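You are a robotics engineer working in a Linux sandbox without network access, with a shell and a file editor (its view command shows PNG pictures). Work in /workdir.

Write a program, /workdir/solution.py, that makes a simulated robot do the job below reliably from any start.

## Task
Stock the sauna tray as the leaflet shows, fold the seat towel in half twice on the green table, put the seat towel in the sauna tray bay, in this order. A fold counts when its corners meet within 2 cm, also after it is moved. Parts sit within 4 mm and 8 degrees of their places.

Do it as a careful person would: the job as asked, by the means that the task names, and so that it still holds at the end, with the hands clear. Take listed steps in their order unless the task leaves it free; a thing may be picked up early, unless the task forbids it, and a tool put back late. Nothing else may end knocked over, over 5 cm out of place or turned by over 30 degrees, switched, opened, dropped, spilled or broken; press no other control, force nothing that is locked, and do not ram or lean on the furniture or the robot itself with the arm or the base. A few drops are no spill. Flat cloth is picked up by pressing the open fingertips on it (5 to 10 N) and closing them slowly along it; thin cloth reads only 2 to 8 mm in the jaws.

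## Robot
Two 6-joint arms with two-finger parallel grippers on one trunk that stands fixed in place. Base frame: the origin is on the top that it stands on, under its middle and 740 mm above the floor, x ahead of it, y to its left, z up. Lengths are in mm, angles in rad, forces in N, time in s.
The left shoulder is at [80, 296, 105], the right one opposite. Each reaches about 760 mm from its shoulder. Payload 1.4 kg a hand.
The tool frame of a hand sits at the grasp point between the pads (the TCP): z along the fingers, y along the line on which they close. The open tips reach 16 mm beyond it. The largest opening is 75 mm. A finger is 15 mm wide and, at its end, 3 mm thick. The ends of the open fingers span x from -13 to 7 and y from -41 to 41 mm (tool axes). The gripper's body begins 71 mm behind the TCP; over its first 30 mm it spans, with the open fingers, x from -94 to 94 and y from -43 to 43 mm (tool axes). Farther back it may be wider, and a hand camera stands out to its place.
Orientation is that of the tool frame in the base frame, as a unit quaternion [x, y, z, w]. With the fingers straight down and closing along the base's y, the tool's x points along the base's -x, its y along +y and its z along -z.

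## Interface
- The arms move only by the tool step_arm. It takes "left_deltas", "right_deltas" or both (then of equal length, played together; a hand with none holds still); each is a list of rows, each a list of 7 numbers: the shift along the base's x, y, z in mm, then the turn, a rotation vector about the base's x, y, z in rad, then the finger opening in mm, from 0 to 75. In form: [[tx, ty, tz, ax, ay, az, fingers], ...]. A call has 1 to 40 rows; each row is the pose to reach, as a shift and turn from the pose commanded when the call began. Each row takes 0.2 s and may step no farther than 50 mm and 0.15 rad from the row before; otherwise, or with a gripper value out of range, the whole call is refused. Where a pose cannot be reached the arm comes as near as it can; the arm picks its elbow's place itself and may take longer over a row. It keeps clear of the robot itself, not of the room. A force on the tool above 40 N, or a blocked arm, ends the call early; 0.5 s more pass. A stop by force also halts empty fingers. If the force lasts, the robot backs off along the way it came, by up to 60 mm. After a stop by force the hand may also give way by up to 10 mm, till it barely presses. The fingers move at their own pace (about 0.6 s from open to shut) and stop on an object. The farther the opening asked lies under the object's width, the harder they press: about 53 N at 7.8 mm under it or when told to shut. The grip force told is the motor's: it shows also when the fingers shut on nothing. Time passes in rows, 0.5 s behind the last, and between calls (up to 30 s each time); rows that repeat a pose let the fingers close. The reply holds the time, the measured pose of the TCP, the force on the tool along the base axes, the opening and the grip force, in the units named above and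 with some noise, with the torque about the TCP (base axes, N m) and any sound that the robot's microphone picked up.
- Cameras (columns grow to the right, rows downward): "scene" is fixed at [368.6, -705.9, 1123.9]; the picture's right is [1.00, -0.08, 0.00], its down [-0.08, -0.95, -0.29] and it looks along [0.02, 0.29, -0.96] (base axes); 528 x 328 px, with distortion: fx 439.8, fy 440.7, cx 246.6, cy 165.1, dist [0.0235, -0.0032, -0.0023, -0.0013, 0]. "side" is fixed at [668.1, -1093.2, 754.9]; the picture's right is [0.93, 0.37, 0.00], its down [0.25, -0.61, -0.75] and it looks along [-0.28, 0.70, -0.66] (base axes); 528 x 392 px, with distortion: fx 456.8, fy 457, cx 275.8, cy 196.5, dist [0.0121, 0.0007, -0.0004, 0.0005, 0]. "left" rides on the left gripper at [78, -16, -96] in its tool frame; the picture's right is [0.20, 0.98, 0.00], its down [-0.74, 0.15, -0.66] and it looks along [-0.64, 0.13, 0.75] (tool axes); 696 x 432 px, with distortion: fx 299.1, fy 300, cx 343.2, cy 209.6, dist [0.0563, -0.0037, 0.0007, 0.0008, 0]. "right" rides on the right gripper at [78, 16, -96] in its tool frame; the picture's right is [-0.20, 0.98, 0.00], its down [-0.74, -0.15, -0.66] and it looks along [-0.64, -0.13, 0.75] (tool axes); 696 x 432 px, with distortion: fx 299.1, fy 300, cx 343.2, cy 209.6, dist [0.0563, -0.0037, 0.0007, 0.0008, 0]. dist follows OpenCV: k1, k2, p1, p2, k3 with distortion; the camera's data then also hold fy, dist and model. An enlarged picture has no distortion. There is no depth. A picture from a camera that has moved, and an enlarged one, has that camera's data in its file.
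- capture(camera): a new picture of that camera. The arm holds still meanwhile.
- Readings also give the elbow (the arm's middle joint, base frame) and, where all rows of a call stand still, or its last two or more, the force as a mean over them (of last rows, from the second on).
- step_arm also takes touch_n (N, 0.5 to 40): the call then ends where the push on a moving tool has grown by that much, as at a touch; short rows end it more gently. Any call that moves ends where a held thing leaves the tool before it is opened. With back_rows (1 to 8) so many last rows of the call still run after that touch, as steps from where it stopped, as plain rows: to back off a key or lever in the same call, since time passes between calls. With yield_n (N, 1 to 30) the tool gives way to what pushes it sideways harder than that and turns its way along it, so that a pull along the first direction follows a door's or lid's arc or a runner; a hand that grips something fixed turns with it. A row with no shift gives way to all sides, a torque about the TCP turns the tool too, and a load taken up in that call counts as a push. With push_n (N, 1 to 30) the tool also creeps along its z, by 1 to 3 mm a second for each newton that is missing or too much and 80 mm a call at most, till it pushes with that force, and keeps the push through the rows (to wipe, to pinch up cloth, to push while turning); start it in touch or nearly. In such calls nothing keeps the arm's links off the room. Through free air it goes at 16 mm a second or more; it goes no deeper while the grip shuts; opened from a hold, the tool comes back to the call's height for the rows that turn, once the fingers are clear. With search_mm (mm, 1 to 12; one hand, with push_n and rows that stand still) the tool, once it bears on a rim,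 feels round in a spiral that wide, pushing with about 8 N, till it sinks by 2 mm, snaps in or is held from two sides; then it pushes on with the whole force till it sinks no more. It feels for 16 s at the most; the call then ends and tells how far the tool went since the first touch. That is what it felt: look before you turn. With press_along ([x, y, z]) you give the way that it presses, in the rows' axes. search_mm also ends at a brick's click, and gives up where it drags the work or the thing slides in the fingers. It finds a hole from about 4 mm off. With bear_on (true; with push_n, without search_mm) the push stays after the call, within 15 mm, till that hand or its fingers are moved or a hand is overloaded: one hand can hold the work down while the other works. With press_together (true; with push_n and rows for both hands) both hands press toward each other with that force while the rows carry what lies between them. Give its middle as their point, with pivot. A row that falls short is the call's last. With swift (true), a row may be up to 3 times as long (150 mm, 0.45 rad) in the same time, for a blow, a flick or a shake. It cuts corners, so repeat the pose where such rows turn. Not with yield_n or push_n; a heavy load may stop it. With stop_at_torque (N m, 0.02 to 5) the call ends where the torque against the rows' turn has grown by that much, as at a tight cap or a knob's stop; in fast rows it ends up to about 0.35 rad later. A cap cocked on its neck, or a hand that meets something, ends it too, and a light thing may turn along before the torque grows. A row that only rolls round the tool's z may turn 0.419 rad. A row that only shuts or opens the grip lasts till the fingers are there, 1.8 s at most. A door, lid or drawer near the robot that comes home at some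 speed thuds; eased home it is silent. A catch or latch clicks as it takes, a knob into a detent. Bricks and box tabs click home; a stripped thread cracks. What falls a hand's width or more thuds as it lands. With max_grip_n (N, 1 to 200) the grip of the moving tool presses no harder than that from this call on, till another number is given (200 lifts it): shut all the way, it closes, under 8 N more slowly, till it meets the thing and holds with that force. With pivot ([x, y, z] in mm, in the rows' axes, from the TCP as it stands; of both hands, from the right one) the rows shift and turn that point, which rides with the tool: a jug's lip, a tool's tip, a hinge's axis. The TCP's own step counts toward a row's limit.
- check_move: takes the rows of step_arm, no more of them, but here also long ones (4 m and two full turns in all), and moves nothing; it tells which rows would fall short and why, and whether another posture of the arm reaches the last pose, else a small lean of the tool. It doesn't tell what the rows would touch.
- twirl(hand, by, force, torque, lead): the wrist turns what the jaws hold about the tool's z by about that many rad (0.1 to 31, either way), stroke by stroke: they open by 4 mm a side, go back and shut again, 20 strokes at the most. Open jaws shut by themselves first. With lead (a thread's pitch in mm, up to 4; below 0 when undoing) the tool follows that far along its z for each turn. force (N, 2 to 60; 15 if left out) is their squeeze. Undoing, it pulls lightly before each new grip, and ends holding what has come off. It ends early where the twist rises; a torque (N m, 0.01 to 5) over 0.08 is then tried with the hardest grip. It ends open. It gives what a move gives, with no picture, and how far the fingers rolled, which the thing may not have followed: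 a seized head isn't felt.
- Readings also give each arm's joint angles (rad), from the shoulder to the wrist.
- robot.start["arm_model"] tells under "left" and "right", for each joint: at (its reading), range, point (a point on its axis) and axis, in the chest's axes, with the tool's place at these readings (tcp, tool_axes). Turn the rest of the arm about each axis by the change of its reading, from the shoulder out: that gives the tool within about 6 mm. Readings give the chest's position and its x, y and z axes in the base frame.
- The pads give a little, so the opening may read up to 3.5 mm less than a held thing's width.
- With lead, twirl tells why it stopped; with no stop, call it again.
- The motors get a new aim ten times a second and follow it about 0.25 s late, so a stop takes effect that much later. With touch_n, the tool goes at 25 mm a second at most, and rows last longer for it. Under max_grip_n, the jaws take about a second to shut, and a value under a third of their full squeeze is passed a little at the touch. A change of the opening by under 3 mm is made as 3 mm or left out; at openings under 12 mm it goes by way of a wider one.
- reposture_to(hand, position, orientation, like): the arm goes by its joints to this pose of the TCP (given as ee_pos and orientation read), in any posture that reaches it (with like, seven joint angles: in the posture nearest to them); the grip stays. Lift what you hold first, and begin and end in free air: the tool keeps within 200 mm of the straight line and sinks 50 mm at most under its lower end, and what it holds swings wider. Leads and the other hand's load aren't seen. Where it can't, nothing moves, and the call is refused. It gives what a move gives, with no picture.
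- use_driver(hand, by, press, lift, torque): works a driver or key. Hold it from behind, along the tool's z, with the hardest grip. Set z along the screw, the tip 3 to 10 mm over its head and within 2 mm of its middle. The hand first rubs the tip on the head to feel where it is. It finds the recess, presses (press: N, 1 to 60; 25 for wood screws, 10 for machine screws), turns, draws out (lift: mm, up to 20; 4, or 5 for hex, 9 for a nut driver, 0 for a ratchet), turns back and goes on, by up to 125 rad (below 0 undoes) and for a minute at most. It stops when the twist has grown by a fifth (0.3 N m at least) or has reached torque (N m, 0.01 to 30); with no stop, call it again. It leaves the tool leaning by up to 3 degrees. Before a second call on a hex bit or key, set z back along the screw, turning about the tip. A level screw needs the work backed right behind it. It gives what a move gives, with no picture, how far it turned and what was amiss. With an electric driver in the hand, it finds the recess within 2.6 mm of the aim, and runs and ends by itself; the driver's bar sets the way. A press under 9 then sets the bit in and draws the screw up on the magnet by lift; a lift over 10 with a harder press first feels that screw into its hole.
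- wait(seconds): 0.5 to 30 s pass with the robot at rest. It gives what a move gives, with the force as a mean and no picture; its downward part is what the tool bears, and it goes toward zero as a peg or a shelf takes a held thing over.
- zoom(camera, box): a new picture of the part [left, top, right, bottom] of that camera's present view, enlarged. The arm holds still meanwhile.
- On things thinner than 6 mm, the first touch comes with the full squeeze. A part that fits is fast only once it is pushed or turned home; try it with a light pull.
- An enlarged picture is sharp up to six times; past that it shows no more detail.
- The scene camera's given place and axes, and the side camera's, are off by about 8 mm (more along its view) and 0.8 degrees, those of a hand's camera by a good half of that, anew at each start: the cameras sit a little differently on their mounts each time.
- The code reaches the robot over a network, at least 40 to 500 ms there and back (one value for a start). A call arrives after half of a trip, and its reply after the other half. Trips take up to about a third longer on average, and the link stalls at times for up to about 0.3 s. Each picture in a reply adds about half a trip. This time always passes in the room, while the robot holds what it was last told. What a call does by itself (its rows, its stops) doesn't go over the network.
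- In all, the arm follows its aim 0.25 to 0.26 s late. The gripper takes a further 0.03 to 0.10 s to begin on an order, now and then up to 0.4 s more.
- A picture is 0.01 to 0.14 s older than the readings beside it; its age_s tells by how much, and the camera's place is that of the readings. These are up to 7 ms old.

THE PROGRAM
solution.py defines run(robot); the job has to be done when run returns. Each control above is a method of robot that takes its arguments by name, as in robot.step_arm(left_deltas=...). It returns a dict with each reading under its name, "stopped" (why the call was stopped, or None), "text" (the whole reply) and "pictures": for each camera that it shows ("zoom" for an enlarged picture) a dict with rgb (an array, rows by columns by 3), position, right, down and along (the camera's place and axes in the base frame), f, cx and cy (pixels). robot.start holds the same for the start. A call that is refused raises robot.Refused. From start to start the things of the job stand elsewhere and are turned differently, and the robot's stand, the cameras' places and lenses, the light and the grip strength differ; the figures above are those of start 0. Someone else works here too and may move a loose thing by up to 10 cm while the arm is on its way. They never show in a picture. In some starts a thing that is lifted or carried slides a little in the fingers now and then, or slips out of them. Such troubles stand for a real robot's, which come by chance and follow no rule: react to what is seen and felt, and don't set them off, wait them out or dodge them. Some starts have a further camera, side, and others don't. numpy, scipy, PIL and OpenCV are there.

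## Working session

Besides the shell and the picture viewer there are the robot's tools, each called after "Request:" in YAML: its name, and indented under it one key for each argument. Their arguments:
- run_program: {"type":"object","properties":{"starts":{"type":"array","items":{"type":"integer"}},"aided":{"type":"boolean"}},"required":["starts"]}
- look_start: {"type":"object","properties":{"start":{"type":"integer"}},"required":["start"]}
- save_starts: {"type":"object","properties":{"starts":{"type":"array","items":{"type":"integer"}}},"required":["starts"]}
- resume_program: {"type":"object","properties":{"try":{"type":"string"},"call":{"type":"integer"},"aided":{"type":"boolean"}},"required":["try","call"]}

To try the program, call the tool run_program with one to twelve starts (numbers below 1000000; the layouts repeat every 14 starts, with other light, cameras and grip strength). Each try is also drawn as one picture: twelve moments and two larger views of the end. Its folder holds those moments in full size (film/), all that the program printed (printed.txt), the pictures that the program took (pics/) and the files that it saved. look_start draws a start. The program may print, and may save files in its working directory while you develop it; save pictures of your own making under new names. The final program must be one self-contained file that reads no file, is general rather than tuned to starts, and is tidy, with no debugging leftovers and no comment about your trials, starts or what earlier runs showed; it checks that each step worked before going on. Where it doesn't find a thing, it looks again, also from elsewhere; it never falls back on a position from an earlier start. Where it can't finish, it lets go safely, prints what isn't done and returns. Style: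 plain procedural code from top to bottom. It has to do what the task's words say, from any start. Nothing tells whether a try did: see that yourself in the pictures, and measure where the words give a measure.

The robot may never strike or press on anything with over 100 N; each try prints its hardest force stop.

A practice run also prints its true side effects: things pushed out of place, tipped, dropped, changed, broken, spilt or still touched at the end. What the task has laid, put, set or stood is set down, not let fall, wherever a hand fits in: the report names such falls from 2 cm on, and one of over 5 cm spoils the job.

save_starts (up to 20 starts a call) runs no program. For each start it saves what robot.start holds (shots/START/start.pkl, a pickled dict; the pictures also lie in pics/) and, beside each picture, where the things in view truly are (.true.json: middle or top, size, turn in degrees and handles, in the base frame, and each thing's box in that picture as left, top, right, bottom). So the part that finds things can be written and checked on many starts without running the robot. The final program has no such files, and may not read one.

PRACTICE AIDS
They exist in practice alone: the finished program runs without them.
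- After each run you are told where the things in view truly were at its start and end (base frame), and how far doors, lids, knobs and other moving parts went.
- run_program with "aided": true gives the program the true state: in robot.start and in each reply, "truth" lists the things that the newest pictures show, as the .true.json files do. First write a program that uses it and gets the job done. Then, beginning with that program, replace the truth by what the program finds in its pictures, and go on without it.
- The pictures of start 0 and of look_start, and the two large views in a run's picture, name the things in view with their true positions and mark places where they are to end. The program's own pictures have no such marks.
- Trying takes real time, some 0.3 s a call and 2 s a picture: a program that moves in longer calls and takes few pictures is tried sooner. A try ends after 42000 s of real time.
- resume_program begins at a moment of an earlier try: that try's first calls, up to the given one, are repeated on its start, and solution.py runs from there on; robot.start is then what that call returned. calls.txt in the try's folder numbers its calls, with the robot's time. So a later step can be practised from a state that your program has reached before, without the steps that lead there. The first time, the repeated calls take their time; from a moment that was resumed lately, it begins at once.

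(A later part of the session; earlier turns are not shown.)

```bash
cd /workdir && cat dev/src/90_cloth.py dev/src/92_spreading.py
```

```text
# ---------------------------------------------------------------- seeing the towel

TOWEL_SIDES, TOWEL_THICKNESS = np.array([335.0, 390.0]), 5.0


def towel_outline(job, views, layers=1):
    """The outline that all the views allow the towel, anticlockwise: rows 2 mm apart of x, y, z and if it is a true edge."""
    origin, size, maps = np.array([-150, -750]), (950, 1150), []
    for view in views:
        mask, blind = towel_mask(job, view)
        masks = 255 * np.dstack([mask | blind, blind, cv2.dilate(blind, np.ones((9, 9)), borderValue=1)])
        for height in (0.3, layers + 0.3):
            plane = view.lens @ (inv(view.pose) @ shift(*origin, height * TOWEL_THICKNESS))[:3, [0, 1, 3]]
            maps.append(cv2.warpPerspective(masks, plane, size, flags=cv2.WARP_INVERSE_MAP | cv2.INTER_LINEAR, borderValue=(255,) * 3) > 127)
    possible, blind, doubtful = np.moveaxis(np.all(maps, 0), 2, 0)
    outlines = cv2.findContours(np.uint8(patches(possible & ~blind, 3) > 0), cv2.RETR_EXTERNAL, cv2.CHAIN_APPROX_NONE)[0]
    cells = max(outlines, key=cv2.contourArea, default=np.zeros((0, 1, 2)))[::-1, 0]
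    if len(cells) < 80:
        raise Trouble("the towel is not to be seen")
    rows = np.c_[cv2.blur(np.float32(cells), (1, 3)) + origin, np.full(len(cells), layers * TOWEL_THICKNESS), ~doubtful[cells[:, 1], cells[:, 0]]]
    along = np.r_[0, np.cumsum(norm(np.diff(rows[:, :2], axis=0), axis=1))]
    return np.stack([np.interp(np.arange(0, along[-1], 2), along, column) for column in rows.T], 1)


def corner_at(edge, index):
    """The corner near a point of the outline: its place, its two edges' directions, and how far each runs straight."""
    lines, runs = [], []
    for way in (-1, 1):
        rows = edge[(index + way * np.arange(6, 110)) % len(edge)]
        dx, dy, x, y = cv2.fitLine(np.float32(rows[:20, :2]), cv2.DIST_HUBER, 0, 0.01, 0.01)[:, 0]
        start, direction = np.array([x, y, rows[0, 2]]), np.array([dx, dy, 0]) * np.sign((rows[19] - rows[0])[:2] @ [dx, dy])
        off = norm(np.cross(rows[:, :3] - start, direction), axis=1)
        lines.append((start, direction))
        runs.append(12 + 2 * np.cumprod((off < 3 + 0.2 * np.arange(len(rows))) & (rows[:, 3] > 0.5)).sum())
    (a, along_a), (b, along_b) = lines
    point = a + along_a * np.linalg.lstsq(np.c_[along_a, -along_b], b - a, rcond=None)[0][0]
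    inward = unit(np.cross([0, 0, 1], edge[(index + 14) % len(edge), :3] - edge[index - 14, :3]))
    square = abs(along_a @ along_b) < 0.35 and norm(point - edge[index, :3]) < 12 and min(runs) > 35
    return SimpleNamespace(point=point if square else edge[index, :3], index=index, square=square, runs=np.array(runs),
                           layers=round(point[2] / TOWEL_THICKNESS), edges=np.array([along_a, along_b]),
                           inward=unit(along_a + along_b) if square else inward,
                           merit=square - 2 * abs(along_a @ along_b) + min(*runs, 80) / 80)


def farthest(edge, direction):
    """The corner that sticks out most in a direction."""
    return corner_at(edge, np.where(edge[:, 3] > 0.5, edge[:, :3] @ direction, -np.inf).argmax())


def tips_of(edge):
    """The corners of the outline, the most like a corner of the towel's own first."""
    back, ahead = unit(edge[:, :3] - np.roll(edge, 12, 0)[:, :3]), unit(np.roll(edge, -12, 0)[:, :3] - edge[:, :3])
    bend = np.arctan2(np.cross(back, ahead)[:, 2], (back * ahead).sum(1)) * (edge[:, 3] > 0.5)
    peaks = np.flatnonzero((bend > 0.7) & (bend == np.max([np.roll(bend, k) for k in range(-15, 16)], 0)))
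    return sorted((corner_at(edge, index) for index in peaks), key=lambda tip: -tip.merit)


# ---------------------------------------------------------------- handling cloth

TIP_LENGTH = 16.0
PRESS = {"push_n": 7, "press_along": [0, 0, -1]}
RADIAL = np.nan
# The least opening that the shut fingers read with so many sheets of the towel between them.
LEAST_GAP = {1: 1.0, 2: 3.0, 4: 8.3}


def within_reach(job, hand, poses, leans=np.arange(0, 1.8, 0.02)):
    """Joint readings for the poses, each tipped outward as far as it takes to reach it."""
    places = poses[..., None, :3, 3]
    outward = shift(*np.moveaxis(places, -1, 0)) @ turn(2, heading(places - arm_foot(hand)))
    q = joints_for(job, hand, outward @ turn(1, -leans) @ inv(outward) @ poses[..., None, :, :])
    first = np.minimum(joint_room(q, 4), 0.08).argmax(-1)
    return np.take_along_axis(q, first[..., None, None], -2)[..., 0, :]


def stop_pose(hand, frame, stop):
    """The upright tool pose for a stop: a point in the frame and the hand's heading there, or RADIAL."""
    point = apply(frame, np.array([stop[:3]], float))[..., 0, :]
    return tool_at(point, heading(point - arm_foot(hand)) if np.isnan(stop[3]) else heading(frame[..., :3, 0]) + stop[3], 0)


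def mirrored(hand, stops):
    """Stops that are given for the left hand, for either hand."""
    return np.array(stops, float) * [1, -SIDE[hand], 1, -SIDE[hand]]


def both_hands(stops):
    return {hand: mirrored(hand, stops) for hand in SIDE}


def overlook(job, hand, points):
    """Take a hand's camera to where it sees as many of the points as it can, from as steeply above as it can."""
    near = np.clip(0.7 * norm(np.ptp(points, axis=0)), 220, 380)
    postures = viewpoints(job, hand, points.mean(0), near, near + 240, points)
    score = outlook(true_links(job, hand, postures)[3] @ mount(job, hand), points) - 0.03 * abs(postures - joints_now(job, hand)).sum(1)
    travel(job, hand, postures[(score + job.rng.uniform(0, 0.05, len(score))).argmax()], 14)


def roomiest(job, xs, ys, yaws, stops):
    """Of these frames on the table, one near the middle in which the hands have room at their stops: x, y, z, heading, tilt."""
    places, room = grid(xs, ys, yaws), 15
    frames = shift(places[:, 0], places[:, 1], 0) @ turn(2, places[:, 2])
    for hand in SIDE:
        for *point, yaw, tilt in stops[hand]:
            q = joints_for(job, hand, frames @ tool_at(point, yaw, tilt))
            room = np.minimum(room, own_clearance(job, hand, q, 30, solids_but(job))[0])
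    return frames[(room - abs(places - places.mean(0)) @ [0.1, 0.1, 30]).argmax()]


def press_down(job, hand, pose, opening):
    """Bring the open fingers down to about this pose, till they press on what lies there."""
    follow(job, {hand: straight(job, hand, shift(0, 0, 32) @ pose, shift(0, 0, 14) @ pose)}, 10, {hand: opening})
    settle(job, hand, shift(0, 0, 14) @ pose, 1.5, 2)
    for rows in (8, 4, 4, 4):
        height = tool_now(job, hand)[2, 3]
        set_fingers(job, hand, [opening] * rows, **PRESS)
        if height - tool_now(job, hand)[2, 3] < 1.5:
            break


def feel_table(job, hand, places):
    """Touch the table at one of the places that the hand's camera shows to be bare, and correct the arm's height by that."""
    overlook(job, hand, places)
    view = look(job, hand)
    note_room(job, view)
    bare = sample(cv2.blur(np.float32(likeness(view, "table") > 0.6) * (1 - view.hidden), (41, 41)), project(view, places)[:, None])[:, 0]
    poses = tool_at(places + [0, 0, TIP_LENGTH], heading(places - arm_foot(hand)), 0)
    above = joints_for(job, hand, shift(0, 0, 45) @ poses)
    best = (300 * bare + np.minimum(clearance(job, hand, above, 14, solids_but(job)), 40) - 0.1 * norm(places - places.mean(0), axis=1)).argmax()
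    travel(job, hand, above[best])
    press_down(job, hand, poses[best], 14)
    job.arms[hand].errors[8] -= np.clip(tool_now(job, hand)[2, 3] - TIP_LENGTH, -9, 9)
    follow(job, {hand: straight(job, hand, shift(0, 0, 70) @ poses[best])})


def prepare_desk(job):
    """Look round the table in front of the robot, learn the left arm's errors, and choose where to work.

    The towel is spread on the desk, and folded on the bench; the x of both frames points away from the robot.
    """
    overlook(job, "right", places_round((300, 120), 150, 150))
    note_room(job, look(job, "right"))
    calibrate_left(job, np.array([330, -150, 0]))
    job.wall_foot = job.wall_foot[::4]
    feel_table(job, "left", places_round((200, 70), 120, 20))
    job.towel = None
    place_frames(job)


def place_frames(job):
    job.desk = roomiest(job, np.arange(120, 181, 10), np.arange(-160, -79, 10), [0.1, 0.2, 0.3],
                        {"left": [(40, 150, 16, -2.5, 0), (290, 160, 32, -1.05, 0.3)],
                         "right": [(40, -150, 16, -1.4, 0), (290, -160, 32, 1.05, 0.3)]})
    job.bench = roomiest(job, np.arange(107, 148, 10), np.arange(-115, -44, 10), np.arange(-0.54, -0.33, 0.05),
                         {"left": [(10, 10, 27, -0.93, 0), (24, 180, 16, -2.45, 0), (315, 185, 37, -0.69, 0.55)],
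                          "right": [(313, 22, 27, 0.17, 0), (24, 15, 16, 2.98, 0), (311, 10, 37, 0.16, 0.38)]})


def holds_cloth(job, hand, sheets=1):
    return LEAST_GAP[sheets] < gap(job, hand) < 35 and job.arms[hand].opening == 0


def glide(job, goals, step=22):
    """Move along straight lines through each hand's poses, if there is room."""
    paths, bodies = {}, {hand: np.vstack(body_now(job, hand))[None] for hand in SIDE}
    for hand, poses in goals.items():
        corners = [tool_now(job, hand), *poses]
        paths[hand] = within_reach(job, hand, np.vstack([blend(a, b, 8) for a, b in zip(corners, corners[1:])]))
        room, bodies[hand] = own_clearance(job, hand, paths[hand], gap(job, hand), solids_but(job))
        room = np.minimum(room, (bodies[hand][..., 2] - bodies[hand][..., 3]).min(-1))
        if room.min() < min(room[0], 0) - 3:
            raise Trouble(f"no room for the {hand} arm to move the towel")
    if apart(bodies["left"][:, ::2], bodies["right"][:, ::2]).min() < 15:
        raise Trouble("the arms would meet")
    follow(job, paths, step)


def draw(job, goals, step=22):
    """Glide with the cloth in the fingers."""
    glide(job, goals, step)
    if not all(holds_cloth(job, hand, job.arms[hand].sheets) for hand in goals):
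        raise Trouble("the towel slipped out of the fingers")


def sweep(job, ways, step=22):
    """Take the cloth through each hand's stops, which are given in the desk's frame."""
    draw(job, {hand: [stop_pose(hand, job.desk, stop) for stop in stops] for hand, stops in ways.items()}, step)


def plan_pinch(job, hand, tip, yaws, depth, further=0):
    """The roomiest way to pinch the cloth so deep inside a tip of its outline; the first headings are liked best.

    The inner fingertip pins the cloth. The outer one runs along the table and scoops the edge up against it,
    for which the hand leans more as the fingers close. The pin may lie further along the closing line.
    """
    pressed = 2.7 * tip.layers
    openings = np.r_[np.linspace(min(depth + further + 20, 75), 13 + tip.layers, 7 + 2 * tip.layers), 2.5 * tip.layers][:, None]
    sway = np.minimum(pressed / openings, 0.16 * tip.layers)
    rank, tilt = grid(np.arange(len(yaws)), np.arange(0, 0.81, 0.1)).T
    pins = tool_at((tip.point + depth * tip.inward) * [1, 1, 0], np.take(yaws, rank.astype(int)), tilt)
    side = np.sign(pins[:, :3, 1] @ tip.inward)
    poses = shift(0, 0, pressed + 7 * np.sin(tilt)) @ pins @ shift(0, side * further, 0) @ turn(0, -side * sway)
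    poses = poses @ shift(0, -side * openings / 2, -TIP_LENGTH)
    q = joints_for(job, hand, shift(0, 0, [[8], [45], [8]]) @ poses[[0, 0, -1]])
    room = np.min([clearance(job, hand, postures, opening, solids_but(job))
                   for postures, opening in zip(q, [openings[0, 0], 75, openings[-1, 0]])], 0)
    score = np.where(room > 0, np.minimum(room, 6) - 8 * tilt - 0.7 * rank, -np.inf)
    if not np.isfinite(score.max()):
        raise Trouble(f"the {hand} hand has no room to pinch the towel")
    return SimpleNamespace(hand=hand, tip=tip, poses=poses[:, score.argmax()], openings=openings[:, 0], score=score.max())


def across(direction):
    """Headings at which the fingers close about along a direction, the truest first."""
    return heading(direction) + grid([0, -0.35, 0.35, -0.7, 0.7], [-np.pi / 2, np.pi / 2]).sum(1)


def pinch(job, plan):
    """Press the open fingertips on the cloth and close them along it.

    The plan gains the grip: the pose in which the shut fingers stand on the cloth as it lay.
    """
    hand, start = plan.hand, plan.poses[0]
    press_down(job, hand, start, plan.openings[0])
    plan.grip = shift(*(tool_now(job, hand) - start)[:2, 3], 0) @ plan.poses[-1]
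    play(job, {hand: reachable(job, hand, plan.poses[:-1] @ inv(start) @ tool_now(job, hand))}, {hand: plan.openings[:-1]}, **PRESS)
    play(job, {hand: reachable(job, hand, plan.poses[[-1] * 3] @ inv(plan.poses[-2]) @ tool_now(job, hand))}, {hand: 0}, max_grip_n=200)


def let_down(job, inwards):
    """Open the fingers outward, clear of the lower layers, so that the corners fall flat; then lift the hands off."""
    openings, poses = np.linspace(14, 44, 4), {}
    for hand, inward in inwards.items():
        tool = tool_now(job, hand)
        way = -np.sign(inward @ tool[:3, 1]) * tool[:3, 1]
        poses[hand] = shift(*np.outer(way * [1, 1, -1] + [0, 0, 0.15], (openings - 4) / 2)) @ tool
    play(job, {hand: within_reach(job, hand, path) for hand, path in poses.items()}, dict.fromkeys(inwards, openings))
    glide(job, {hand: [shift(0, 0, 20) @ path[-1] @ shift(0, 0, -50)] for hand, path in poses.items()}, 14)


def release(job, hand):
    """Lower any cloth in the fingers to the table, open them and lift them off."""
    tool = tool_now(job, hand)
    if holds_cloth(job, hand) and tool[2, 3] > 45:
        with suppress(Trouble):
            glide(job, {hand: [tool_at([*tool[:2, 3], 32 + ground(job, tool[:3, 3])], heading(tool[:3, 1]) - np.pi / 2, 0)]}, 14)
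    if job.arms[hand].opening < 20:
        set_fingers(job, hand, [20, 30, 40])
    if tool_now(job, hand)[2, 3] < 80:
        follow(job, {hand: within_reach(job, hand, shift(0, 0, np.arange(0, 76, 15)) @ tool_now(job, hand))}, 15)


def towel_outlines(job, layers=1):
    """Outlines of the towel by the scene camera, then with one hand's camera added after the other, then by these alone."""
    for hand in SIDE:
        park(job, hand)
    views = [view_towel(job)]
    for hand in ("right", "left"):
        edge = towel_outline(job, views, layers)
        yield edge
        overlook(job, hand, edge[::20, :3] + 20 * unit(edge[::20, :3] - edge[:, :3].mean(0)))
        views.append(look(job, hand))
        park(job, hand)
    yield towel_outline(job, views, layers)
    yield towel_outline(job, views[1:], layers)


def closer_look(job, hand, tip, yaws):
    """Take a hand, from above, to where it could pinch a tip of the towel. Gives the tip as its camera sees it from there."""
    if not holds_cloth(job, OTHER[hand]):
        park(job, OTHER[hand])
    way = within_reach(job, hand, shift(0, 0, [45, 60, 75, 90, 105]) @ plan_pinch(job, hand, tip, yaws, 33).poses[0])
    way = way[:1 + np.cumprod(clearance(job, hand, way[1:], 75, solids_but(job)) > 2).sum()]
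    travel(job, hand, way[-1], 75)
    follow(job, {hand: np.vstack([joints_now(job, hand), way[::-1]])})
    edge = towel_outline(job, [look(job, hand)], tip.layers)
    away = norm(edge[:, :3] - tip.point, axis=1)
    closer = corner_at(edge, np.where((edge[:, 3] > 0.5) & (away < 55), edge[:, :3] @ tip.inward + 0.25 * away, np.inf).argmin())
    if away[closer.index] > 45:
        raise Trouble("the towel is no longer where it was")
    return closer if closer.square or not tip.square or edge[away < 25, 3].all() else tip


def take_tip(job, hand, tip, yaws, sheets=1):
    """Pinch the towel by a tip of its outline, till so many sheets are felt in the fingers. Gives the plan that worked."""
    for depth in np.array([26, 33, 40]) + 5 * tip.layers:
        tip = closer_look(job, hand, tip, yaws)
        plan = plan_pinch(job, hand, tip, yaws, depth, 21 * (sheets > 1))
        pinch(job, plan)
        if holds_cloth(job, hand, sheets):
            job.arms[hand].sheets = sheets
            return plan
        release(job, hand)
    raise Trouble("the fingers missed the towel")


# ---------------------------------------------------------------- spreading the towel

def desk_place(job, hand):
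    return (inv(job.desk) @ tool_now(job, hand))[:3, 3]


def half_span(job):
    return norm(desk_place(job, "left") - desk_place(job, "right")) / 2


def edge_frame(tips):
    """The frame on the table midway between the left and right hand's tips; x is square to the edge, ahead of the hands."""
    left, right = tips["left"].point, tips["right"].point
    return shift(*(left + right)[:2] / 2, 0) @ turn(2, heading(left - right) - np.pi / 2)


def corners_of(edge, frame, end):
    """For each hand, the outline's corner on its side, at the frame's near end (-1) or far end (1)."""
    return {hand: farthest(edge, frame[:3, :3] @ [end, -SIDE[hand], 0]) for hand in SIDE}


def span(tips):
    return norm(tips["left"].point - tips["right"].point)


def unlike_hem(edge, tips, first, second):
    """How unlike a short edge of the towel the outline is, from one of its tips on to another."""
    steps = [(tip.index - first.index) % len(edge) for tip in (second, *tips)]
    return min(abs(2 * steps[0] - TOWEL_SIDES[0]) / 25, 2) + 0.8 * min(sum(0 < step < steps[0] for step in steps), 2)


def tips_in_reach(job, hand, edge, tips):
    """The tips at or close to which the hand has room to pinch, and what each is worth."""
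    for tip in tips:
        for aside in (0, 14, -14, 24, -24):
            with suppress(Trouble):
                spot = corner_at(edge, (tip.index + aside) % len(edge))
                room = plan_pinch(job, hand, spot, across(spot.inward), 31).score
                if room > 1:
                    spot.index = tip.index
                    yield spot, 0.3 * tip.merit + 0.04 * room - 0.02 * abs(aside) + job.rng.uniform(0, 0.3)
                    break


def choose_tips(job, edge):
    """A tip for each hand, most likely the two ends of a short edge; or one for one hand if no two can be taken."""
    found = tips_of(edge)
    options = {hand: list(tips_in_reach(job, hand, edge, found[:8])) for hand in SIDE}
    choices = [({hand: tip}, merit - 6) for hand in SIDE for tip, merit in options[hand]]
    for left, left_merit in options["left"]:
        for right, right_merit in options["right"]:
            tips = {"left": left, "right": right}
            askew = np.arccos(edge_frame(tips)[:3, 0] @ job.desk[:3, 0])
            unlike = min(unlike_hem(edge, found, left, right), unlike_hem(edge, found, right, left))
            if span(tips) > 190 and askew < 1.7:
                choices.append((tips, left_merit + right_merit - 0.3 * askew - unlike))
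    if not choices:
        raise Trouble("the towel lies out of reach")
    return max(choices, key=lambda choice: choice[1])[0]


def stretch(job):
    """Lift the towel with both hands and part them till the cloth holds them back. Gives half their distance."""
    sweep(job, both_hands([(60, min(half_span(job), 125), 410, -1.05)]), 30)
    lags = []
    while half_span(job) < 250 and (len(lags) < 2 or lags[-1] < 7):
        wanted = half_span(job) + 14
        sweep(job, both_hands([(60, wanted, 410, -1.05)]), 8)
        lags.append(wanted - half_span(job))
    sweep(job, both_hands([(60, half_span(job) - sum(lags[-2:]) - 6, 410, -1.05)]))
    return half_span(job)


def lay_out(job, hands):
    """Let the towel hang from the hands, and draw it away from the robot so that its lower part trails on the table.

    The length for which there is no room goes into a pleat, and the held edge comes to lie flat beyond that.
    """
    sweep(job, {hand: [(*desk_place(job, hand)[:2], max(desk_place(job, hand)[2], 80), RADIAL)] for hand in hands})
    half = stretch(job) if len(hands) == 2 else 0
    stops = [(x, half, z, -1.05) for x, z in [(60, 410), (60, 345), (190, 290), (275, 215), (205, 90), (225, 50), (290, 34)]]
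    sweep(job, {hand: mirrored(hand, stops) for hand in hands})
    let_down(job, {hand: job.desk[:3, :3] @ [-1, SIDE[hand], 0] for hand in hands})


def free_hands(job, lifted=45):
    """Lay out what the hands have lifted of the towel so high, with one hand if both can't; let go, and park the arms."""
    hands = sorted((hand for hand in SIDE if tool_now(job, hand)[2, 3] > lifted), key=lambda hand: gap(job, hand))
    for count in (2, 1, 0):
        hands = [hand for hand in hands if holds_cloth(job, hand)][:count]
        idle = [hand for hand in SIDE if hand not in hands]
        for hand in SIDE:
            job.arms[hand].sheets = 1
        for hand in idle:
            release(job, hand)
        with suppress(Trouble):
            for hand in idle:
                park(job, hand)
            if hands:
                lay_out(job, hands)


def spread(job):
    """Lay the towel out till a short edge lies straight, with both its corners flat, towards the robot. Gives the corners."""
    for attempt in range(7):
        for edge in islice(towel_outlines(job), 2):
            corners = corners_of(edge, job.desk, -1)
            if (attempt and all(corner.square and corner.runs.min() > 50 for corner in corners.values())
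                    and abs(span(corners) - TOWEL_SIDES[0]) < 18 and edge_frame(corners)[:3, 0] @ job.desk[:3, 0] > 0.9):
                return corners
        try:
            tips = choose_tips(job, edge)
            for hand, tip in tips.items():
                take_tip(job, hand, tip, across(tip.inward))
            lay_out(job, tips)
        except Trouble as trouble:
            print(f"Trying again: {trouble}.")
            free_hands(job, 0)
    raise Trouble("the towel would not lie flat")
```

```bash
cd /workdir && cat dev/src/95_folding.py; cat dev/hooks.py dev/xlib.py dev/build.sh dev/sum.sh
```

```text
# ---------------------------------------------------------------- folding the towel

MIRROR_X, MIRROR_Y = np.diag([-1.0, 1, 1, 1]), np.diag([1.0, -1, 1, 1])
PACKET = TOWEL_SIDES / 2
# Where two layers are pinched and turned over, the lower one falls this much short; the first fold leaves it longer.
SHORTFALL = 13.0
# The upper layers slip back this far on the way into the bay; the second fold lays them as far ahead.
SHEAR = 5.0


def headings_near(frame, yaw):
    return heading(frame[:3, 0]) + yaw + np.array([0, 0.15, -0.15])


def take_edge(job, corners, yaws):
    """Pinch a corner with each hand in turn, at headings that are given in the edge's frame, and better the corners by the closer looks.

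    Gives the edge's frame and the grips in it.
    """
    sheets = {"left": 1, "right": corners["right"].layers}
    plans = {hand: take_tip(job, hand, corners[hand], headings_near(edge_frame(corners), yaw), sheets[hand]) for hand, yaw in yaws.items()}
    corners.update({hand: plan.tip for hand, plan in plans.items()})
    frame = edge_frame(corners)
    return frame, widened({hand: inv(frame) @ plan.grip for hand, plan in plans.items()}, 4)


def widened(grips, more):
    return {hand: shift(0, -SIDE[hand] * more / 2, 0) @ grip for hand, grip in grips.items()}


def move_edge(job, grips, frames, step=22):
    draw(job, {hand: frames @ grip for hand, grip in grips.items()}, step)


def sight_corners(job, frame, end, corners, layers):
    """Better the corners at an end of the frame by what each hand's own camera sees."""
    for hand in SIDE:
        corner = corners_of(towel_outline(job, [look(job, hand)], layers), frame, end)[hand]
        if corner.square:
            corners[hand] = corner


def close_fold(job, grips, frame, end, rest):
    """Bring the edge in the fingers to the frame, which lies at the towel's near end (-1) or far end (1), and let go at a height."""
    move_edge(job, grips, frame @ shift([-30 * end, 0], 0, [rest + 30, rest + 13]), 10)
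    move_edge(job, grips, frame @ shift([0], 0, [rest]), 5)
    let_down(job, {hand: frame[:3, :3] @ [-end, SIDE[hand], 0] for hand in SIDE})


def turning(hand, grip, share, tilt):
    """The grip turned a share of the way to facing the other hand, and tipped by tilt or more, both about the fingertips."""
    tips, tilt = grip @ shift(0, 0, TIP_LENGTH), np.maximum(tilt + np.arcsin(grip[2, 0]), 0)
    yaw = share * (SIDE[hand] * np.pi / 2 - heading(-grip[:3, 0]))
    return shift(*tips[:3, 3]) @ turn(2, yaw) @ shift(*-tips[:3, 3]) @ tips @ turn(1, -tilt) @ shift(0, 0, -TIP_LENGTH)


def first_fold(job, corners):
    """Hang the towel by its short edge, lay its lower half across the bench, and bring the edge back over it."""
    picked, grips = take_edge(job, corners, {"left": -2.5, "right": -1.4})
    grips["left"] = turning("left", grips["left"], 0, 0.2)
    start, lower = job.bench @ shift(PACKET[0], 0, 0) @ turn(2, np.pi / 2), {}
    move_edge(job, grips, picked @ shift([20, 40, 30], 0, [90, 220, 400]))
    move_edge(job, grips, blend(picked @ shift(30, 0, 400), start @ shift(-110, -40, 400), 3)[1:], 16)
    move_edge(job, grips, start @ shift([-80, 40, 210], [-35, 0, 0], [360, 335, 190]), 16)
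    sight_corners(job, start, -1, lower, 1)
    move_edge(job, grips, start @ shift([60], 0, [80]), 16)
    sight_corners(job, start, -1, lower, 1)
    if len(lower) < 2 or abs(span(lower) - TOWEL_SIDES[0]) > 22:
        raise Trouble("the towel's lower corners do not lie flat")
    grips = widened(grips, np.clip(span(lower) - span(corners), -16, 6))
    close_fold(job, grips, edge_frame(lower) @ shift(SHORTFALL / 2, 0, 0) @ turn(2, -0.8 * SHORTFALL / span(lower)), -1, 3 * TOWEL_THICKNESS)


def second_fold(job, near, far):
    """Turn the near half of the strip over onto the far half; the hands turn with the corners, to their own mirror image."""
    yaws = {"right": 2.98, "left": -2.45}
    corner = closer_look(job, "right", far["right"], headings_near(edge_frame(far), np.pi - yaws["right"]))
    picked, grips = take_edge(job, near, yaws)
    end = shift(*corner.point[:2], 0) @ turn(2, heading(corner.point - near["right"].point)) @ shift(SHEAR, span(near) / 2 - SHORTFALL, 0)
    rising = {hand: shift([40, 95, 143], 0, [34, 89, 110]) @ turning(hand, grip, np.array([0.1, 0.6, 1]), np.array([0.25, 0.55, 0.6]))
              for hand, grip in grips.items()}
    draw(job, {hand: [*picked @ poses, end @ MIRROR_X @ poses[1] @ MIRROR_Y] for hand, poses in rising.items()}, 16)
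    grips = {hand: MIRROR_X @ turning(hand, grip, 0, 0.38) @ MIRROR_Y for hand, grip in grips.items()}
    grips["right"] = grips["right"] @ shift(0, 0, TIP_LENGTH) @ turn(0, -0.55) @ shift(0, 0, -TIP_LENGTH)
    move_edge(job, grips, end @ shift([-60], 0, [75]), 16)
    close_fold(job, grips, end, 1, 4.5 * TOWEL_THICKNESS)


def inspect_fold(job):
    """The near and far corners of the folded towel, if they make a rectangle of the right size."""
    for edge in towel_outlines(job, 2 * job.folds):
        near, far = corners_of(edge, job.bench, -1), corners_of(edge, job.bench, 1)
        sides = np.array([[norm(far[hand].point - near[hand].point) for hand in SIDE], [span(near), span(far)]])
        if abs(sides.T - TOWEL_SIDES / [job.folds, 2]).max() < 24:
            return near, far
    job.folds = 0
    raise Trouble("the fold is not even")


def fold_towel(job):
    """Make the folds that the towel still lacks. Gives the corner at which its own corners meet."""
    if job.folds == 0:
        first_fold(job, spread(job))
        job.folds = 1
    if job.folds == 1:
        second_fold(job, *inspect_fold(job))
        job.folds = 2
    return inspect_fold(job)[1]["right"]


def check_bay(job):
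    """See that the towel covers as much of the bay as it should when folded, and leaves the walls free."""
    view = look(job, "scene", around(TRAY, job.tray, 40))
    cloth = np.float32(view.colour[..., 1] - view.colour[..., 0] > -0.42)
    floor = grid(*np.outer(BAY_SIZE, np.linspace(-0.49, 0.49, 40)), [20]) + [*BAY_MIDDLE, 0]
    rim = edge_rectangle(*BAY_MIDDLE, TRAY_SIZE[2], *np.add(BAY_SIZE, 4), 5)[:, :3]
    covered = sample(cloth, project(view, apply(job.tray, floor))).mean()
    overhung = sample(cv2.erode(cloth, np.ones((7, 7))), project(view, apply(job.tray, rim[rim[:, 1] > -50]))).mean()
    if abs(covered - PACKET.prod() / np.prod(BAY_SIZE)) > 0.13 or overhung > 0.15:
        raise Trouble("the towel does not lie squarely in the bay")


def stow(job, corner):
    """Scoop up the corner where the folded towel's layers end, and draw it over the bay's wall to its opposite corner."""
    check_tray(job)
    plan = take_tip(job, "right", corner, heading(corner.inward) - 0.75 * np.pi + np.array([0, 0.15, -0.15]), 4)
    picked = shift(*plan.tip.point[:2], 0) @ turn(2, heading(plan.tip.inward) - 0.75 * np.pi)
    place = job.tray @ shift(*BAY_MIDDLE + PACKET * [0.5, -0.5] - [14, 2], TRAY_FLOOR)
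    grip = inv(picked) @ plan.grip
    move_edge(job, {"right": grip}, picked @ shift([0], -10, 30), 8)
    grip = tool_at((grip @ shift(0, 0, TIP_LENGTH))[:3, 3] * [1, 1, 0], heading(-grip[:3, 0]), 0.3) @ shift(0, 0, -TIP_LENGTH)
    move_edge(job, {"right": grip}, np.array([picked @ shift(40, -40, 110), *place @ shift([-150, -50], [160, 48], [130, 70])]), 14)
    move_edge(job, {"right": grip}, place @ shift([0], 0, 4 * TOWEL_THICKNESS), 8)
    let_down(job, {"right": place[:3, 1]})
    park(job, "right")
    check_bay(job)


# ================= dev hooks
import pickle as _pk, time as _tm, traceback as _tb, functools as _ft
_NAMES={'pumice stone':'pumice stone','nail brush':'nail brush','soap':'tar soap bar','sand timer':'sauna sand timer','tar bottle':'tar shampoo bottle','birch bottle':'birch scent bottle','honey bottle':'sauna honey bottle','lotion bottle':'lotion bottle'}
_D=SimpleNamespace(calls=[],events=[],truth={},fresh={},job=None,t=0,lines=[],states={})
def _f(x,n=1): return ' '.join(('%%.%df'%n)%v for v in np.ravel(x))
def _log(*a):
    s='%d t%.0f '%(len(_D.calls),_D.t)+' '.join(map(str,a)); _D.lines.append(s)
class _Robot:
    def __init__(s,robot): s.robot=robot; s.start=robot.start; s.Refused=robot.Refused
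    def __getattr__(s,name):
        def call(**kw):
            r=getattr(s.robot,name)(**kw)
            keep={k:v for k,v in r.items() if k!='pictures'}
            keep['pictures']={c:{k:v for k,v in p.items() if k!='rgb'} for c,p in (r.get('pictures') or {}).items()}
            _D.calls.append((name,kw,keep)); _D.t=r.get('t',_D.t)
            if r.get('truth') is not None and r.get('pictures'):
                _D.fresh={t['name']:t for t in r['truth']}; _D.truth.update(_D.fresh)
            if name=='step_arm':
                opts={k:v for k,v in kw.items() if 'deltas' not in k and k!='press_along'}
                for h in SIDE:
                    if h+'_deltas' in kw:
                        _log('  step',h[0],len(kw[h+'_deltas']),'d',_f(kw[h+'_deltas'][-1][:3]),'at',_f(r[h+'_ee_pos'],0),'F',_f(r[h+'_force'],0),'gap',r[h+'_finger_gap'],r[h+'_grasp_force'],opts or '',(r['stopped'] or '')[:90])
            return r
        return call
def _name(thing): return 'tray' if thing is TRAY else 'leaflet' if thing is LEAFLET else [n for n,p in PARTS.items() if p is thing][0]
def _wrap(name,after=None,before=None):
    f=globals()[name]
    def g(*a,**k):
        if before: before(*a,**k)
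        r=f(*a,**k)
        if after: after(r,*a,**k)
        return r
    globals()[name]=g
def _after_look(v,job,camera,points=None): v.call=len(_D.calls); v.camera=camera; _D.events.append(('look',v.call,camera,v.pose.copy(),v.scale,np.packbits(v.hidden)))
def _after_locate(r,view,thing,expected,doubt):
    n=_name(thing); t=_D.fresh.get(_NAMES.get(n,'sauna tray' if n=='tray' else '')); err=''
    if t: err='err '+_f(middle_of(thing,r.pose)-t['centre'])
    d=to_vector(inv(expected)@r.pose)
    _D.events.append(('locate',view.call,n,expected,doubt,r,np.packbits(view.hidden),view.floor))
    _log('  locate',view.call,view.camera,n,'col %.2f share %.2f'%(r.colour,r.share),'moved',_f(d[:3]),'|',_f(np.degrees(d[3:])),err)
_wrap('look',_after_look); _wrap('locate',_after_locate)
_wrap('fit_edges',lambda r,view,thing,*a: setattr(_D,'share',r[2]))
def _after_fit(r,job,s,hand='right'): _log(' fit','share %.2f'%_D.share,hand,r[1],len(s),_f(np.degrees(job.arms[hand].errors[:6])),'|',_f(job.arms[hand].errors[6:12]),'tray',_f(r[0][:2,3]))
_wrap('fit_arm',_after_fit)
def _after_plan(p,job,name):
    G=p.grasp; _log('PLAN',p.name,'pocket' if p.pocket else 'relay','%.0f t%d h%d w%d'%(p.score,np.degrees(np.arctan2(-G[2,0],-G[2,2])),G[2,3],p.width))
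_wrap('plan_step',_after_plan)
def _after_tray(r,job):
    _D.events.append(('tray',len(_D.calls),r)); name=job.load and job.load.name
    if name: _log(' tray',_f((r-job.tray)[:3,3]),'foot',_f((inv(r@shift(*PARTS[name].pocket,30))@load_pose(job))[:3,3]),'tilt',_f(np.degrees(to_vector(inv(r)@load_pose(job))[3:])))
_wrap('see_tray',_after_tray)
def _before_held(job,*a,**k): _D.held=job.load.held.copy()
def _after_held(view,job,*a,**k):
    view=SimpleNamespace(call=len(_D.calls))
    name=job.load.name; pose=load_pose(job); t=_D.fresh.get(_NAMES[name]); d=to_vector(job.load.held@inv(_D.held))
    _D.events.append(('locate',view.call,name,tool_now(job,'right')@_D.held,None,SimpleNamespace(pose=pose)))
    _log('  held',view.call,name,'moved',_f(d[:3]),'|',_f(np.degrees(d[3:])),'err',_f(middle_of(PARTS[name],pose)-t['centre']) if t else '')
_wrap('see_load',_after_held,_before_held)
_D.tip=None
def _before_tip(job,seat,side): _D.tip=job.tray@seat; _D.trace=[]; _D.held0=job.load.held.copy()
def _after_tip(r,job,seat,side):
    _log('TIP',job.load.name,_f(side[:2]),'depth %.1f'%r,'dz %.1f'%((load_pose(job)-tool_now(job,'right')@_D.held0)[2,3]),'|'.join(_D.trace[-4:])); _D.tip=None
_wrap('tip_in',_after_tip,_before_tip)
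def _after_play(r,job,*a,**k):
    if _D.tip is not None and job.load: _D.trace.append(_f((inv(_D.tip)@load_pose(job))[:3,3]*[1,1,-1]+[0,0,25],0)+' F%.0f'%job.reading['right_force'][2]+('*' if r else ''))
_wrap('play',_after_play)
_wrap('seat_merits',lambda r,job,view,name:_log('seated',name,_f(r,2)))
_print=print
def print(*a): _log('SAY',*a); _print(*a)
def _snap(label):
    def f(job,*a,**k):
        _log(label.upper(),*[x for x in a if isinstance(x,str)])
        _D.states[len(_D.calls),label]=_pk.dumps({k:v for k,v in vars(job).items() if k not in('robot','cameras','reading')})
    return f
for _n in ('survey','calibrate','stock','look_over','take','set_down','insert','let_go','find_parts','recover'): _wrap(_n,before=_snap(_n))
_wrap('match_arms',lambda r,job,s:_log('match',r,_f(np.degrees(job.arms['left'].errors[:6])),'|',_f(job.arms['left'].errors[6:12])))
def _towel():
    t=_D.fresh.get('seat towel')
    return 'TRUE '+' | '.join(_f(c,0) for c in t['own_corners'])+' open %s'%t.get('lies_open') if t and 'own_corners' in t else ''
def _after_outline(edge,job,views,*a):
    hand=' '.join('%s%d'%(v.camera[0],v.call) for v in views)
    _D.events.append(('outline',len(_D.calls),edge)); _log(' outline',hand,len(edge),_towel())
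_wrap('towel_outline',_after_outline)
def _after_corner(c,edge,*a):
    _D.events.append(('corner',len(_D.calls),c)); t=_D.fresh.get('seat towel'); err=''
    if t and 'own_corners' in t:
        d=c.point-np.array(t['own_corners']); i=norm(d,axis=1).argmin(); err='true#%d err %s'%(i,_f(d[i]))
    _log(' corner',_f(c.point[:2],0),'square' if c.square else 'BLUNT','%.0f'%np.degrees(np.arccos(c.edges[0]@c.edges[1])),'runs',c.runs,err)
_wrap('farthest',_after_corner); _wrap('tips_of',lambda r,e:[_after_corner(c,e) for c in r[:6]])
def _peek(job,label='',at=(290,-20,0),size=330):
    look(job,'scene',grid([at[0]-size,at[0]+size],[at[1]-size,at[1]+size],[0])); _log('PEEK',label,_towel())
for _n in ('pinch','release','take_tip','place_frames','spread','stretch','lay_out','let_down','first_fold','second_fold','inspect_fold','stow','fold_towel','prepare_desk','free_hands'):
    if _n in globals(): _wrap(_n,before=_snap(_n))
_wrap('pinch',lambda r,job,p:_log('PINCHED',p.hand,gap(job,p.hand),_f((tool_now(job,p.hand)-p.poses[-1])[:3,3]),'yaw %.0f'%np.degrees(heading(p.poses[-1][:3,1])-np.pi/2),'lean %.0f'%np.degrees(np.arccos(min(1,-p.poses[-1][2,2])))))
_wrap('begin',lambda job,robot: setattr(_D,'job',job))
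def _resume(robot,folder,n):
    rec=_pk.load(open('/workdir/runs/'+folder+'/rec.pkl','rb'))
    key=[k for k in rec['states'] if k[0]<=n][-1]
    job=SimpleNamespace(**_pk.loads(rec['states'][key])); job.robot=robot; _D.job=job
    _D.calls+=[('old',{},{'pictures':{}})]*n; _D.states[n,'resume']=rec['states'][key]
    job.fixtures.update(trunk=solid(np.eye(4),(110,110,110),55),mast=solid(np.eye(4),(60,60,2000),30))
    job.cameras={c:make_view(robot.capture(camera=c)['pictures'][c]) for c in ('scene','left','right')}
    job.reading=robot.wait(seconds=0.5)
    for h in SIDE: job.arms[h].opening=0 if job.reading[h+'_grasp_force']>10 else min(75,job.reading[h+'_finger_gap'])
    return job
_run0=run
def run(robot):
    t0=_tm.process_time()
    try: globals().get("_main",_run0)(_Robot(robot))
    except Exception:
        _log('CRASH',' < '.join(l.strip().replace('File "solution.py", line ','') for l in _tb.format_exc().split('\n')[::-1] if l and (', line' in l or l[0]!=' ') and ' in g' not in l)); _print(_tb.format_exc().strip().split('\n')[-1])
    _log('END cpu %.0f rss %d'%(_tm.process_time()-t0,__import__('resource').getrusage(0).ru_maxrss/1024),len(_D.job.stocked)); _print(_D.lines[-1])
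    open('log.txt','w').write('\n'.join(_D.lines)+'\n')
    _pk.dump({'start':{k:v for k,v in robot.start.items() if k!='pictures'},'calls':_D.calls,'events':_D.events,'states':_D.states},open('rec.pkl','wb'))


def _zoom(job,hand): look(job,hand,tool_now(job,hand)[:3,3]+grid([-55,55],[-55,55],[-25,10]))
def _aided(): return 'seat towel' in _D.truth
def _near(job,h,label):
    _zoom(job,h); t=_D.fresh.get('seat towel')
    if t:
        c=apply(inv(tool_now(job,h)),np.array(t['own_corners'])); i=np.where(norm(c,axis=1)<70)[0]
        _log(label,h,i,' | '.join(_f(x,0) for x in c[i]),'gap',gap(job,h))
def _grips(job,*a):
    if holds_cloth(job,'right'): _near(job,'right','GRIP')
_wrap('let_down',before=_grips)
_wrap('pinch',lambda r,job,p:_near(job,p.hand,'TOOK'))
def _report(job,label,frame):
    t=_D.fresh.get('seat towel')
    if not t: return
    C=np.array(t['own_corners']); c=(C-C.mean(0))@frame[:3,:3]; c[:,2]=C[:,2]; c=c[np.argsort(c[:,2])]
    if label=='fold1':
        c=c[np.argsort(c[:,0])]; _log('STACK',label,'top-bottom near',_f((c[1]-c[0])*np.sign(c[1,2]-c[0,2]),0),'far',_f((c[3]-c[2])*np.sign(c[3,2]-c[2,2]),0))
    else: _log('STACK',label,' | '.join(_f(x,0) for x in c),'max %.0f'%norm(c[:,None,:2]-c[:,:2],axis=2).max())
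def _after_inspect(r,job):
    layers=2*job.folds
    near,far=r; _log('SIDES',_f([norm(far[h].point-near[h].point) for h in SIDE]+[span(near),span(far)],0)); _report(job,'fold%d'%(layers//2),job.bench)
    if layers==4: _peek(job,at=(390,-100,0),size=130)
_wrap('inspect_fold',_after_inspect)
def _after_stow(job,*a): _peek(job,at=(540,-460,0),size=180); _report(job,'bay',job.tray)
_wrap('check_bay',before=_after_stow)
_wrap('choose_tips',lambda r,job,e:_log('CHOSE',{h:_f(t.point[:2],0) for h,t in r.items()}))
_wrap('closer_look',lambda r,*a:(_log('CLOSER'),_after_corner(r,None)))
_wrap('stretch',lambda r,job:_log('STRETCH %.0f'%(2*r)))

_persist=persist
def persist(job,step,tries): return _persist(job,step,min(tries,4))
#!/bin/sh
# build.sh [extra files]: sources + hooks + extras -> solution.py
cd /workdir; cat dev/src/*.py dev/hooks.py "$@" > solution.py; python -c "import ast;ast.parse(open('solution.py').read())"
#!/bin/sh
for f in /workdir/runs/$1_start*/log.txt; do echo "== $f"; grep -E "${2:-TIP|relay|CRASH|SAY|END|seated.*False}" $f | grep -v "  step" | cut -c1-${3:-150}; done
```

```bash
cd /workdir && cat dev/load.py dev/dry.py dev/lk.py dev/looks.py dev/v.py dev/ed.py; ls runs | tail -30; df -h /workdir | tail -1; free -m
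```

```text
import glob,pickle,sys,json,time
sys.path.insert(0,'/workdir/dev')
for _f in sorted(glob.glob('/workdir/dev/src/*.py')): exec(compile(open(_f).read(),_f,'exec'))
from mont import mont
np.set_printoptions(precision=2,suppress=True,linewidth=170)
NAMES={'pumice stone':'pumice stone','nail brush':'nail brush','soap':'tar soap bar','sand timer':'sauna sand timer','tar bottle':'tar shampoo bottle','birch bottle':'birch scent bottle','honey bottle':'sauna honey bottle','lotion bottle':'lotion bottle'}
TRUE_TRAY=shift(502,-502,0)@turn(2,-np.pi/4)
def true_pose(t):
    return shift(*t['centre'])@turn(2,np.radians(t['yaw']))@turn(0,-np.radians(t['tilt']))@shift(0,0,-t['size'][2]/2)
def bgr(v): return np.clip(v.rgb[:,:,::-1],0,255).astype(np.uint8).copy()
def dots(im,u,c=(0,0,255),r=1):
    for p in np.reshape(u,(-1,2)):
        if abs(p).max()<5000: cv2.circle(im,(int(p[0]*16),int(p[1]*16)),r*12,c,-1,cv2.LINE_AA,4)
def pic(r): return list(r['pictures'].values())[0]
DATA=sorted(glob.glob('/workdir/runs/009_*/log.pkl'))
def truth_job(s):
    S=pickle.load(open(f'/workdir/shots/{s}/start.pkl','rb'));tr={}
    for f in glob.glob(f'/workdir/shots/{s}/**/*.true.json',recursive=True):
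        d=json.load(open(f));tr.update({t['name']:t for t in (d if isinstance(d,list) else d['things'])})
    job=SimpleNamespace(reading=S,arms={},poses={},fixtures={},tray=TRUE_TRAY,rng=np.random.default_rng(0),truth=tr)
    for h in SIDE: job.arms[h]=SimpleNamespace(errors=np.zeros(15),mount=inv(links(h,joints_now(job,h))[3])@make_view(S['pictures'][h]).pose,opening=75.)
    job.fixtures.update(trunk=solid(np.eye(4),(110,110,110),55),mast=solid(np.eye(4),(60,60,2000),30))
    for hand in SIDE: job.fixtures[hand + " foot"] = solid(shift(*arm_foot(hand)[:2], 0), (72, 230, 68))
    job.fixtures['wall']=solid(shift(332,332,-100)@turn(2,-np.pi/4)@shift(0,200,0),(4000,400,2000))
    lf=tr.get('leaflet',{'centre':[730,-230],'yaw':-45});job.leaflet=shift(*lf['centre'][:2],0)@turn(2,np.radians(lf['yaw']))@shift(0,-96.5,0)@turn(0,LEAFLET_LEAN)
    job.fixtures['leaflet']=solid(job.leaflet@shift(0,40,-30),LEAFLET.size+[0,80,30])
    job.stocked=[];job.barred=[];job.hints=[];job.load=None;job.towel=solid(shift(*tr['seat towel']['centre'][:2],0),(190,190,55),95)
    job.table=apply(shift(375,-191,0)@turn(2,-np.pi/4),np.array([[-640,-340,0],[640,-340,0],[640,340,0],[-640,340,0.]]))[:,:2]
    for n in PARTS:
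        if NAMES[n] in tr: job.poses[n]=true_pose(tr[NAMES[n]])
    return job
class Replay:
    """Gives the recorded replies of a try in order."""
    class Refused(Exception): pass
    def __init__(s,folder,at=0):
        s.folder='/workdir/runs/'+folder; s.rec=pickle.load(open(s.folder+'/rec.pkl','rb')); s.start=s.rec['start']; s.i=at
        s.files={int(f.split('/')[-1].split('_')[0]):f for f in glob.glob(s.folder+'/pics/*.png')}
        mine=[i+1 for i,c in enumerate(s.rec['calls']) if c[2]['pictures']]
        s.file=dict(zip(mine,[s.files[k] for k in sorted(s.files) if k>0][-len(mine):]))
        s.looks={e[1]:e for e in s.rec['events'] if e[0]=='look'}
    def reply(s,n):
        r=dict(s.rec['calls'][n-1][2]); r['pictures']={c:dict(p,rgb=cv2.imread(s.file[n])[:,:,::-1]) for c,p in r['pictures'].items()}
        return r
    def __getattr__(s,name):
        def call(**kw):
            s.i+=1
            if s.i>len(s.rec['calls']) or s.rec['calls'][s.i-1][0]!=name: raise EOFError((s.i,name))
            return s.reply(s.i)
        return call
    def view(s,n):
        v=make_view(pic(s.reply(n))); e=s.looks[n]; v.pose=e[3]; v.scale=e[4]; v.call=n; v.camera=e[2]
        v.hidden=np.unpackbits(e[5])[:v.hidden.size].reshape(v.hidden.shape); return v
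    def truth(s,n): return {t['name']:t for t in s.rec['calls'][n-1][2].get('truth') or []}
    def job(s,n):
        """The job as last saved at or before call n, with the readings of call n."""
        key=[k for k in s.rec['states'] if k[0]<=n][-1]
        job=SimpleNamespace(**pickle.loads(s.rec['states'][key])); job.robot=s; s.i=n
        job.reading=([s.start]+[c[2] for c in s.rec['calls'][:n] if 'left_ee_pos' in c[2]])[-1]
        for hand in SIDE: job.fixtures[hand + " foot"] = solid(shift(*arm_foot(hand)[:2], 0), (72, 230, 68))
        k=min(s.file); job.cameras={c:make_view(pic(s.reply(i+k))) for i,c in enumerate(('scene','left','right'))}
        return job
    def overlay(s,n):
        v=s.view(n); im=bgr(v)
        for e in s.rec['events']:
            if e[0]=='locate' and e[1]==n:
                th={'tray':TRAY,'leaflet':LEAFLET,**PARTS}[e[2]]
                dots(im,project(v,apply(e[3],outline(v,th,e[3])[::3,:3])),(255,255,0))
                dots(im,project(v,apply(e[5].pose,outline(v,th,e[5].pose)[:,:3])),(0,0,255))
            if e[0]=='tray' and e[1]==n: dots(im,project(v,apply(e[2],TRAY.edges[:,:3])),(0,255,0))
        cv2.drawContours(im,cv2.findContours(v.hidden,cv2.RETR_LIST,cv2.CHAIN_APPROX_NONE)[0],-1,(255,0,255),1)
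        return im
def draw_solids(im,v,job):
    for t in solids_but(job):
        P=project(v,apply(inv(t.inverse),grid([-1,1],[-1,1],[-1,1])*np.minimum(t.half,[900,900,3000])))
        if t.half[2]>500: P=project(v,apply(inv(t.inverse),grid([-1,1],[-1,1],[0,1])*[min(t.half[0],600),t.half[1],100]-[0,0,inv(t.inverse)[2,3]]))
        cv2.polylines(im,[cv2.convexHull(np.int32(np.clip(P,-3000,3000)))],True,(0,255,255),1)
    cv2.polylines(im,[np.int32(project(v,np.c_[job.table,np.zeros(len(job.table))]))],True,(255,128,0),1)
    return im
# kinematic stand-in for the robot: no pictures, arms go where told
exec(open('/workdir/dev/load.py').read())
def dry(job,verbose=True):
    G=globals()
    def play(job,paths,openings=None,**o):
        job.reading=dict(job.reading); b={h:np.vstack(body_now(job,h))[None,::2] for h in SIDE}; rs=[]
        for h,p in paths.items():
            op=np.broadcast_to((openings or {}).get(h,job.arms[h].opening),len(p))[-1]; job.arms[h].opening=op
            r,w=own_clearance(job,h,p,max(op,4),solids_but(job,'towel')); b[h]=w[:,::2]
            q=p[-1]
            if 'push_n' in o and len(set(np.round(p[:,0],6)))==1: q=joints_for(job,h,shift(0,0,min(0,24-true_links(job,h,q)[3][2,3]))@true_links(job,h,q)[3])
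            job.reading[h+'_joint angles']=np.insert(q,2,0); job.reading[h+'_finger_gap']=op or job.dry_gap; job.reading[h+'_grasp_force']=55
            T=tool_now(job,h); rs.append('%s %s lean %.0f room %.0f'%(h[0],T[:3,3].round(),np.degrees(np.arccos(-T[2,2])),r.min()))
        if verbose: print(len(p),' | '.join(rs),'pair %.0f'%apart(b['left'],b['right']).min())
    G['play']=play; job.dry_gap=4.3
def rect(T,sx,sy,layers):
    c=apply(T,np.array([[0,-sy/2,0],[sx,-sy/2,0],[sx,sy/2,0],[0,sy/2,0.]])); 
    P=np.vstack([np.linspace(a,b,int(norm(b-a)/2),endpoint=False) for a,b in zip(c,np.roll(c,-1,0))]); P[:,2]=5*layers
    return np.c_[P,np.ones(len(P))]
# lk.py run cols width n n n: chosen looks with outlines
import sys; want=list(map(int,sys.argv[4:])); sys.argv=sys.argv[:4]+['0','9999']
exec(open('/workdir/dev/looks.py').read().replace("ims=[]\n","ns=[n for n in ns if n in want]; ims=[]\n"))
# looks.py run cols width first last [camera]: montage of overlays with true towel corners
exec(open('/workdir/dev/load.py').read())
R=Replay(sys.argv[1]);a,b=int(sys.argv[4]),int(sys.argv[5])
ns=[n for n,e in R.looks.items() if a<=n<=b and (len(sys.argv)<7 or e[2] in sys.argv[6])]
ims=[]
for n in ns:
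    v=R.view(n); im=bgr(v); t=R.truth(n).get('seat towel')
    for e in R.rec['events']:
        if e[1]==n and e[0]=='outline':
            dots(im,project(v,e[2][e[2][:,3]>.5,:3][::2]),(0,255,255)); dots(im,project(v,e[2][e[2][:,3]<=.5,:3][::2]),(255,0,255))
        if e[1]==n and e[0]=='corner':
            c=e[2]; P=project(v,np.vstack([c.point,c.point+c.edges*c.runs[:,None]])).astype(int)
            for k in (1,2): cv2.line(im,tuple(P[0].tolist()),tuple(P[k].tolist()),(0,255,0) if c.square else (255,255,255),1)
    if t and 'own_corners' in t:
        for i,p in enumerate(project(v,np.array(t['own_corners']))):
            if abs(p).max()<3000: dots(im,p,(0,0,255),3); cv2.putText(im,str(i),(int(p[0])+4,int(p[1])-4),0,.6,(0,0,255),2)
    ims.append(im)
mont(ims,int(sys.argv[2]),int(sys.argv[3]),'/workdir/tmp/m.png',['%d %s'%(n,R.looks[n][2]) for n in ns])
exec(open('/workdir/dev/load.py').read())
R=Replay(sys.argv[1]); ims=[];ns=list(map(int,sys.argv[4:]))
for n in ns:
    v=R.view(n); im=bgr(v)
    try: dots(im,project(v,np.array(R.truth(n)['seat towel']['own_corners'])),r=3)
    except Exception: pass
    ims.append(im)
mont(ims,int(sys.argv[2]),int(sys.argv[3]),'/workdir/tmp/m.png',list(map(str,ns)))
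def edit(p,*pairs):
    p='/workdir/dev/src/'+p if '/' not in p else p; s=open(p).read()
    for a,b in pairs:
        assert a in s,(p,a)
        s=s.replace(a,b)
    open(p,'w').write(s)
def swap(p,start,end,new):
    p='/workdir/dev/src/'+p; s=open(p).read()
    a=s.index(start); b=s.index(end,a+1) if end else len(s)
    open(p,'w').write(s[:a]+new+s[b:])
061_start117
061_start118
061_start119
061_start120
061_start121
061_start122
061_start123
063_start112
063_start113
063_start116
063_start119
063_start120
063_start122
063_start123
063_start124
064_start0
064_start2
064_start3
065_start112
065_start113
065_start114
065_start115
065_start116
065_start117
065_start118
065_start119
065_start120
065_start121
065_start122
065_start123
/dev/vda        252G  4.0G   78G   5% /
               total        used        free      shared  buff/cache   available
Mem:            3984         336        3390          13         484        3648
Swap:              0           0           0
```

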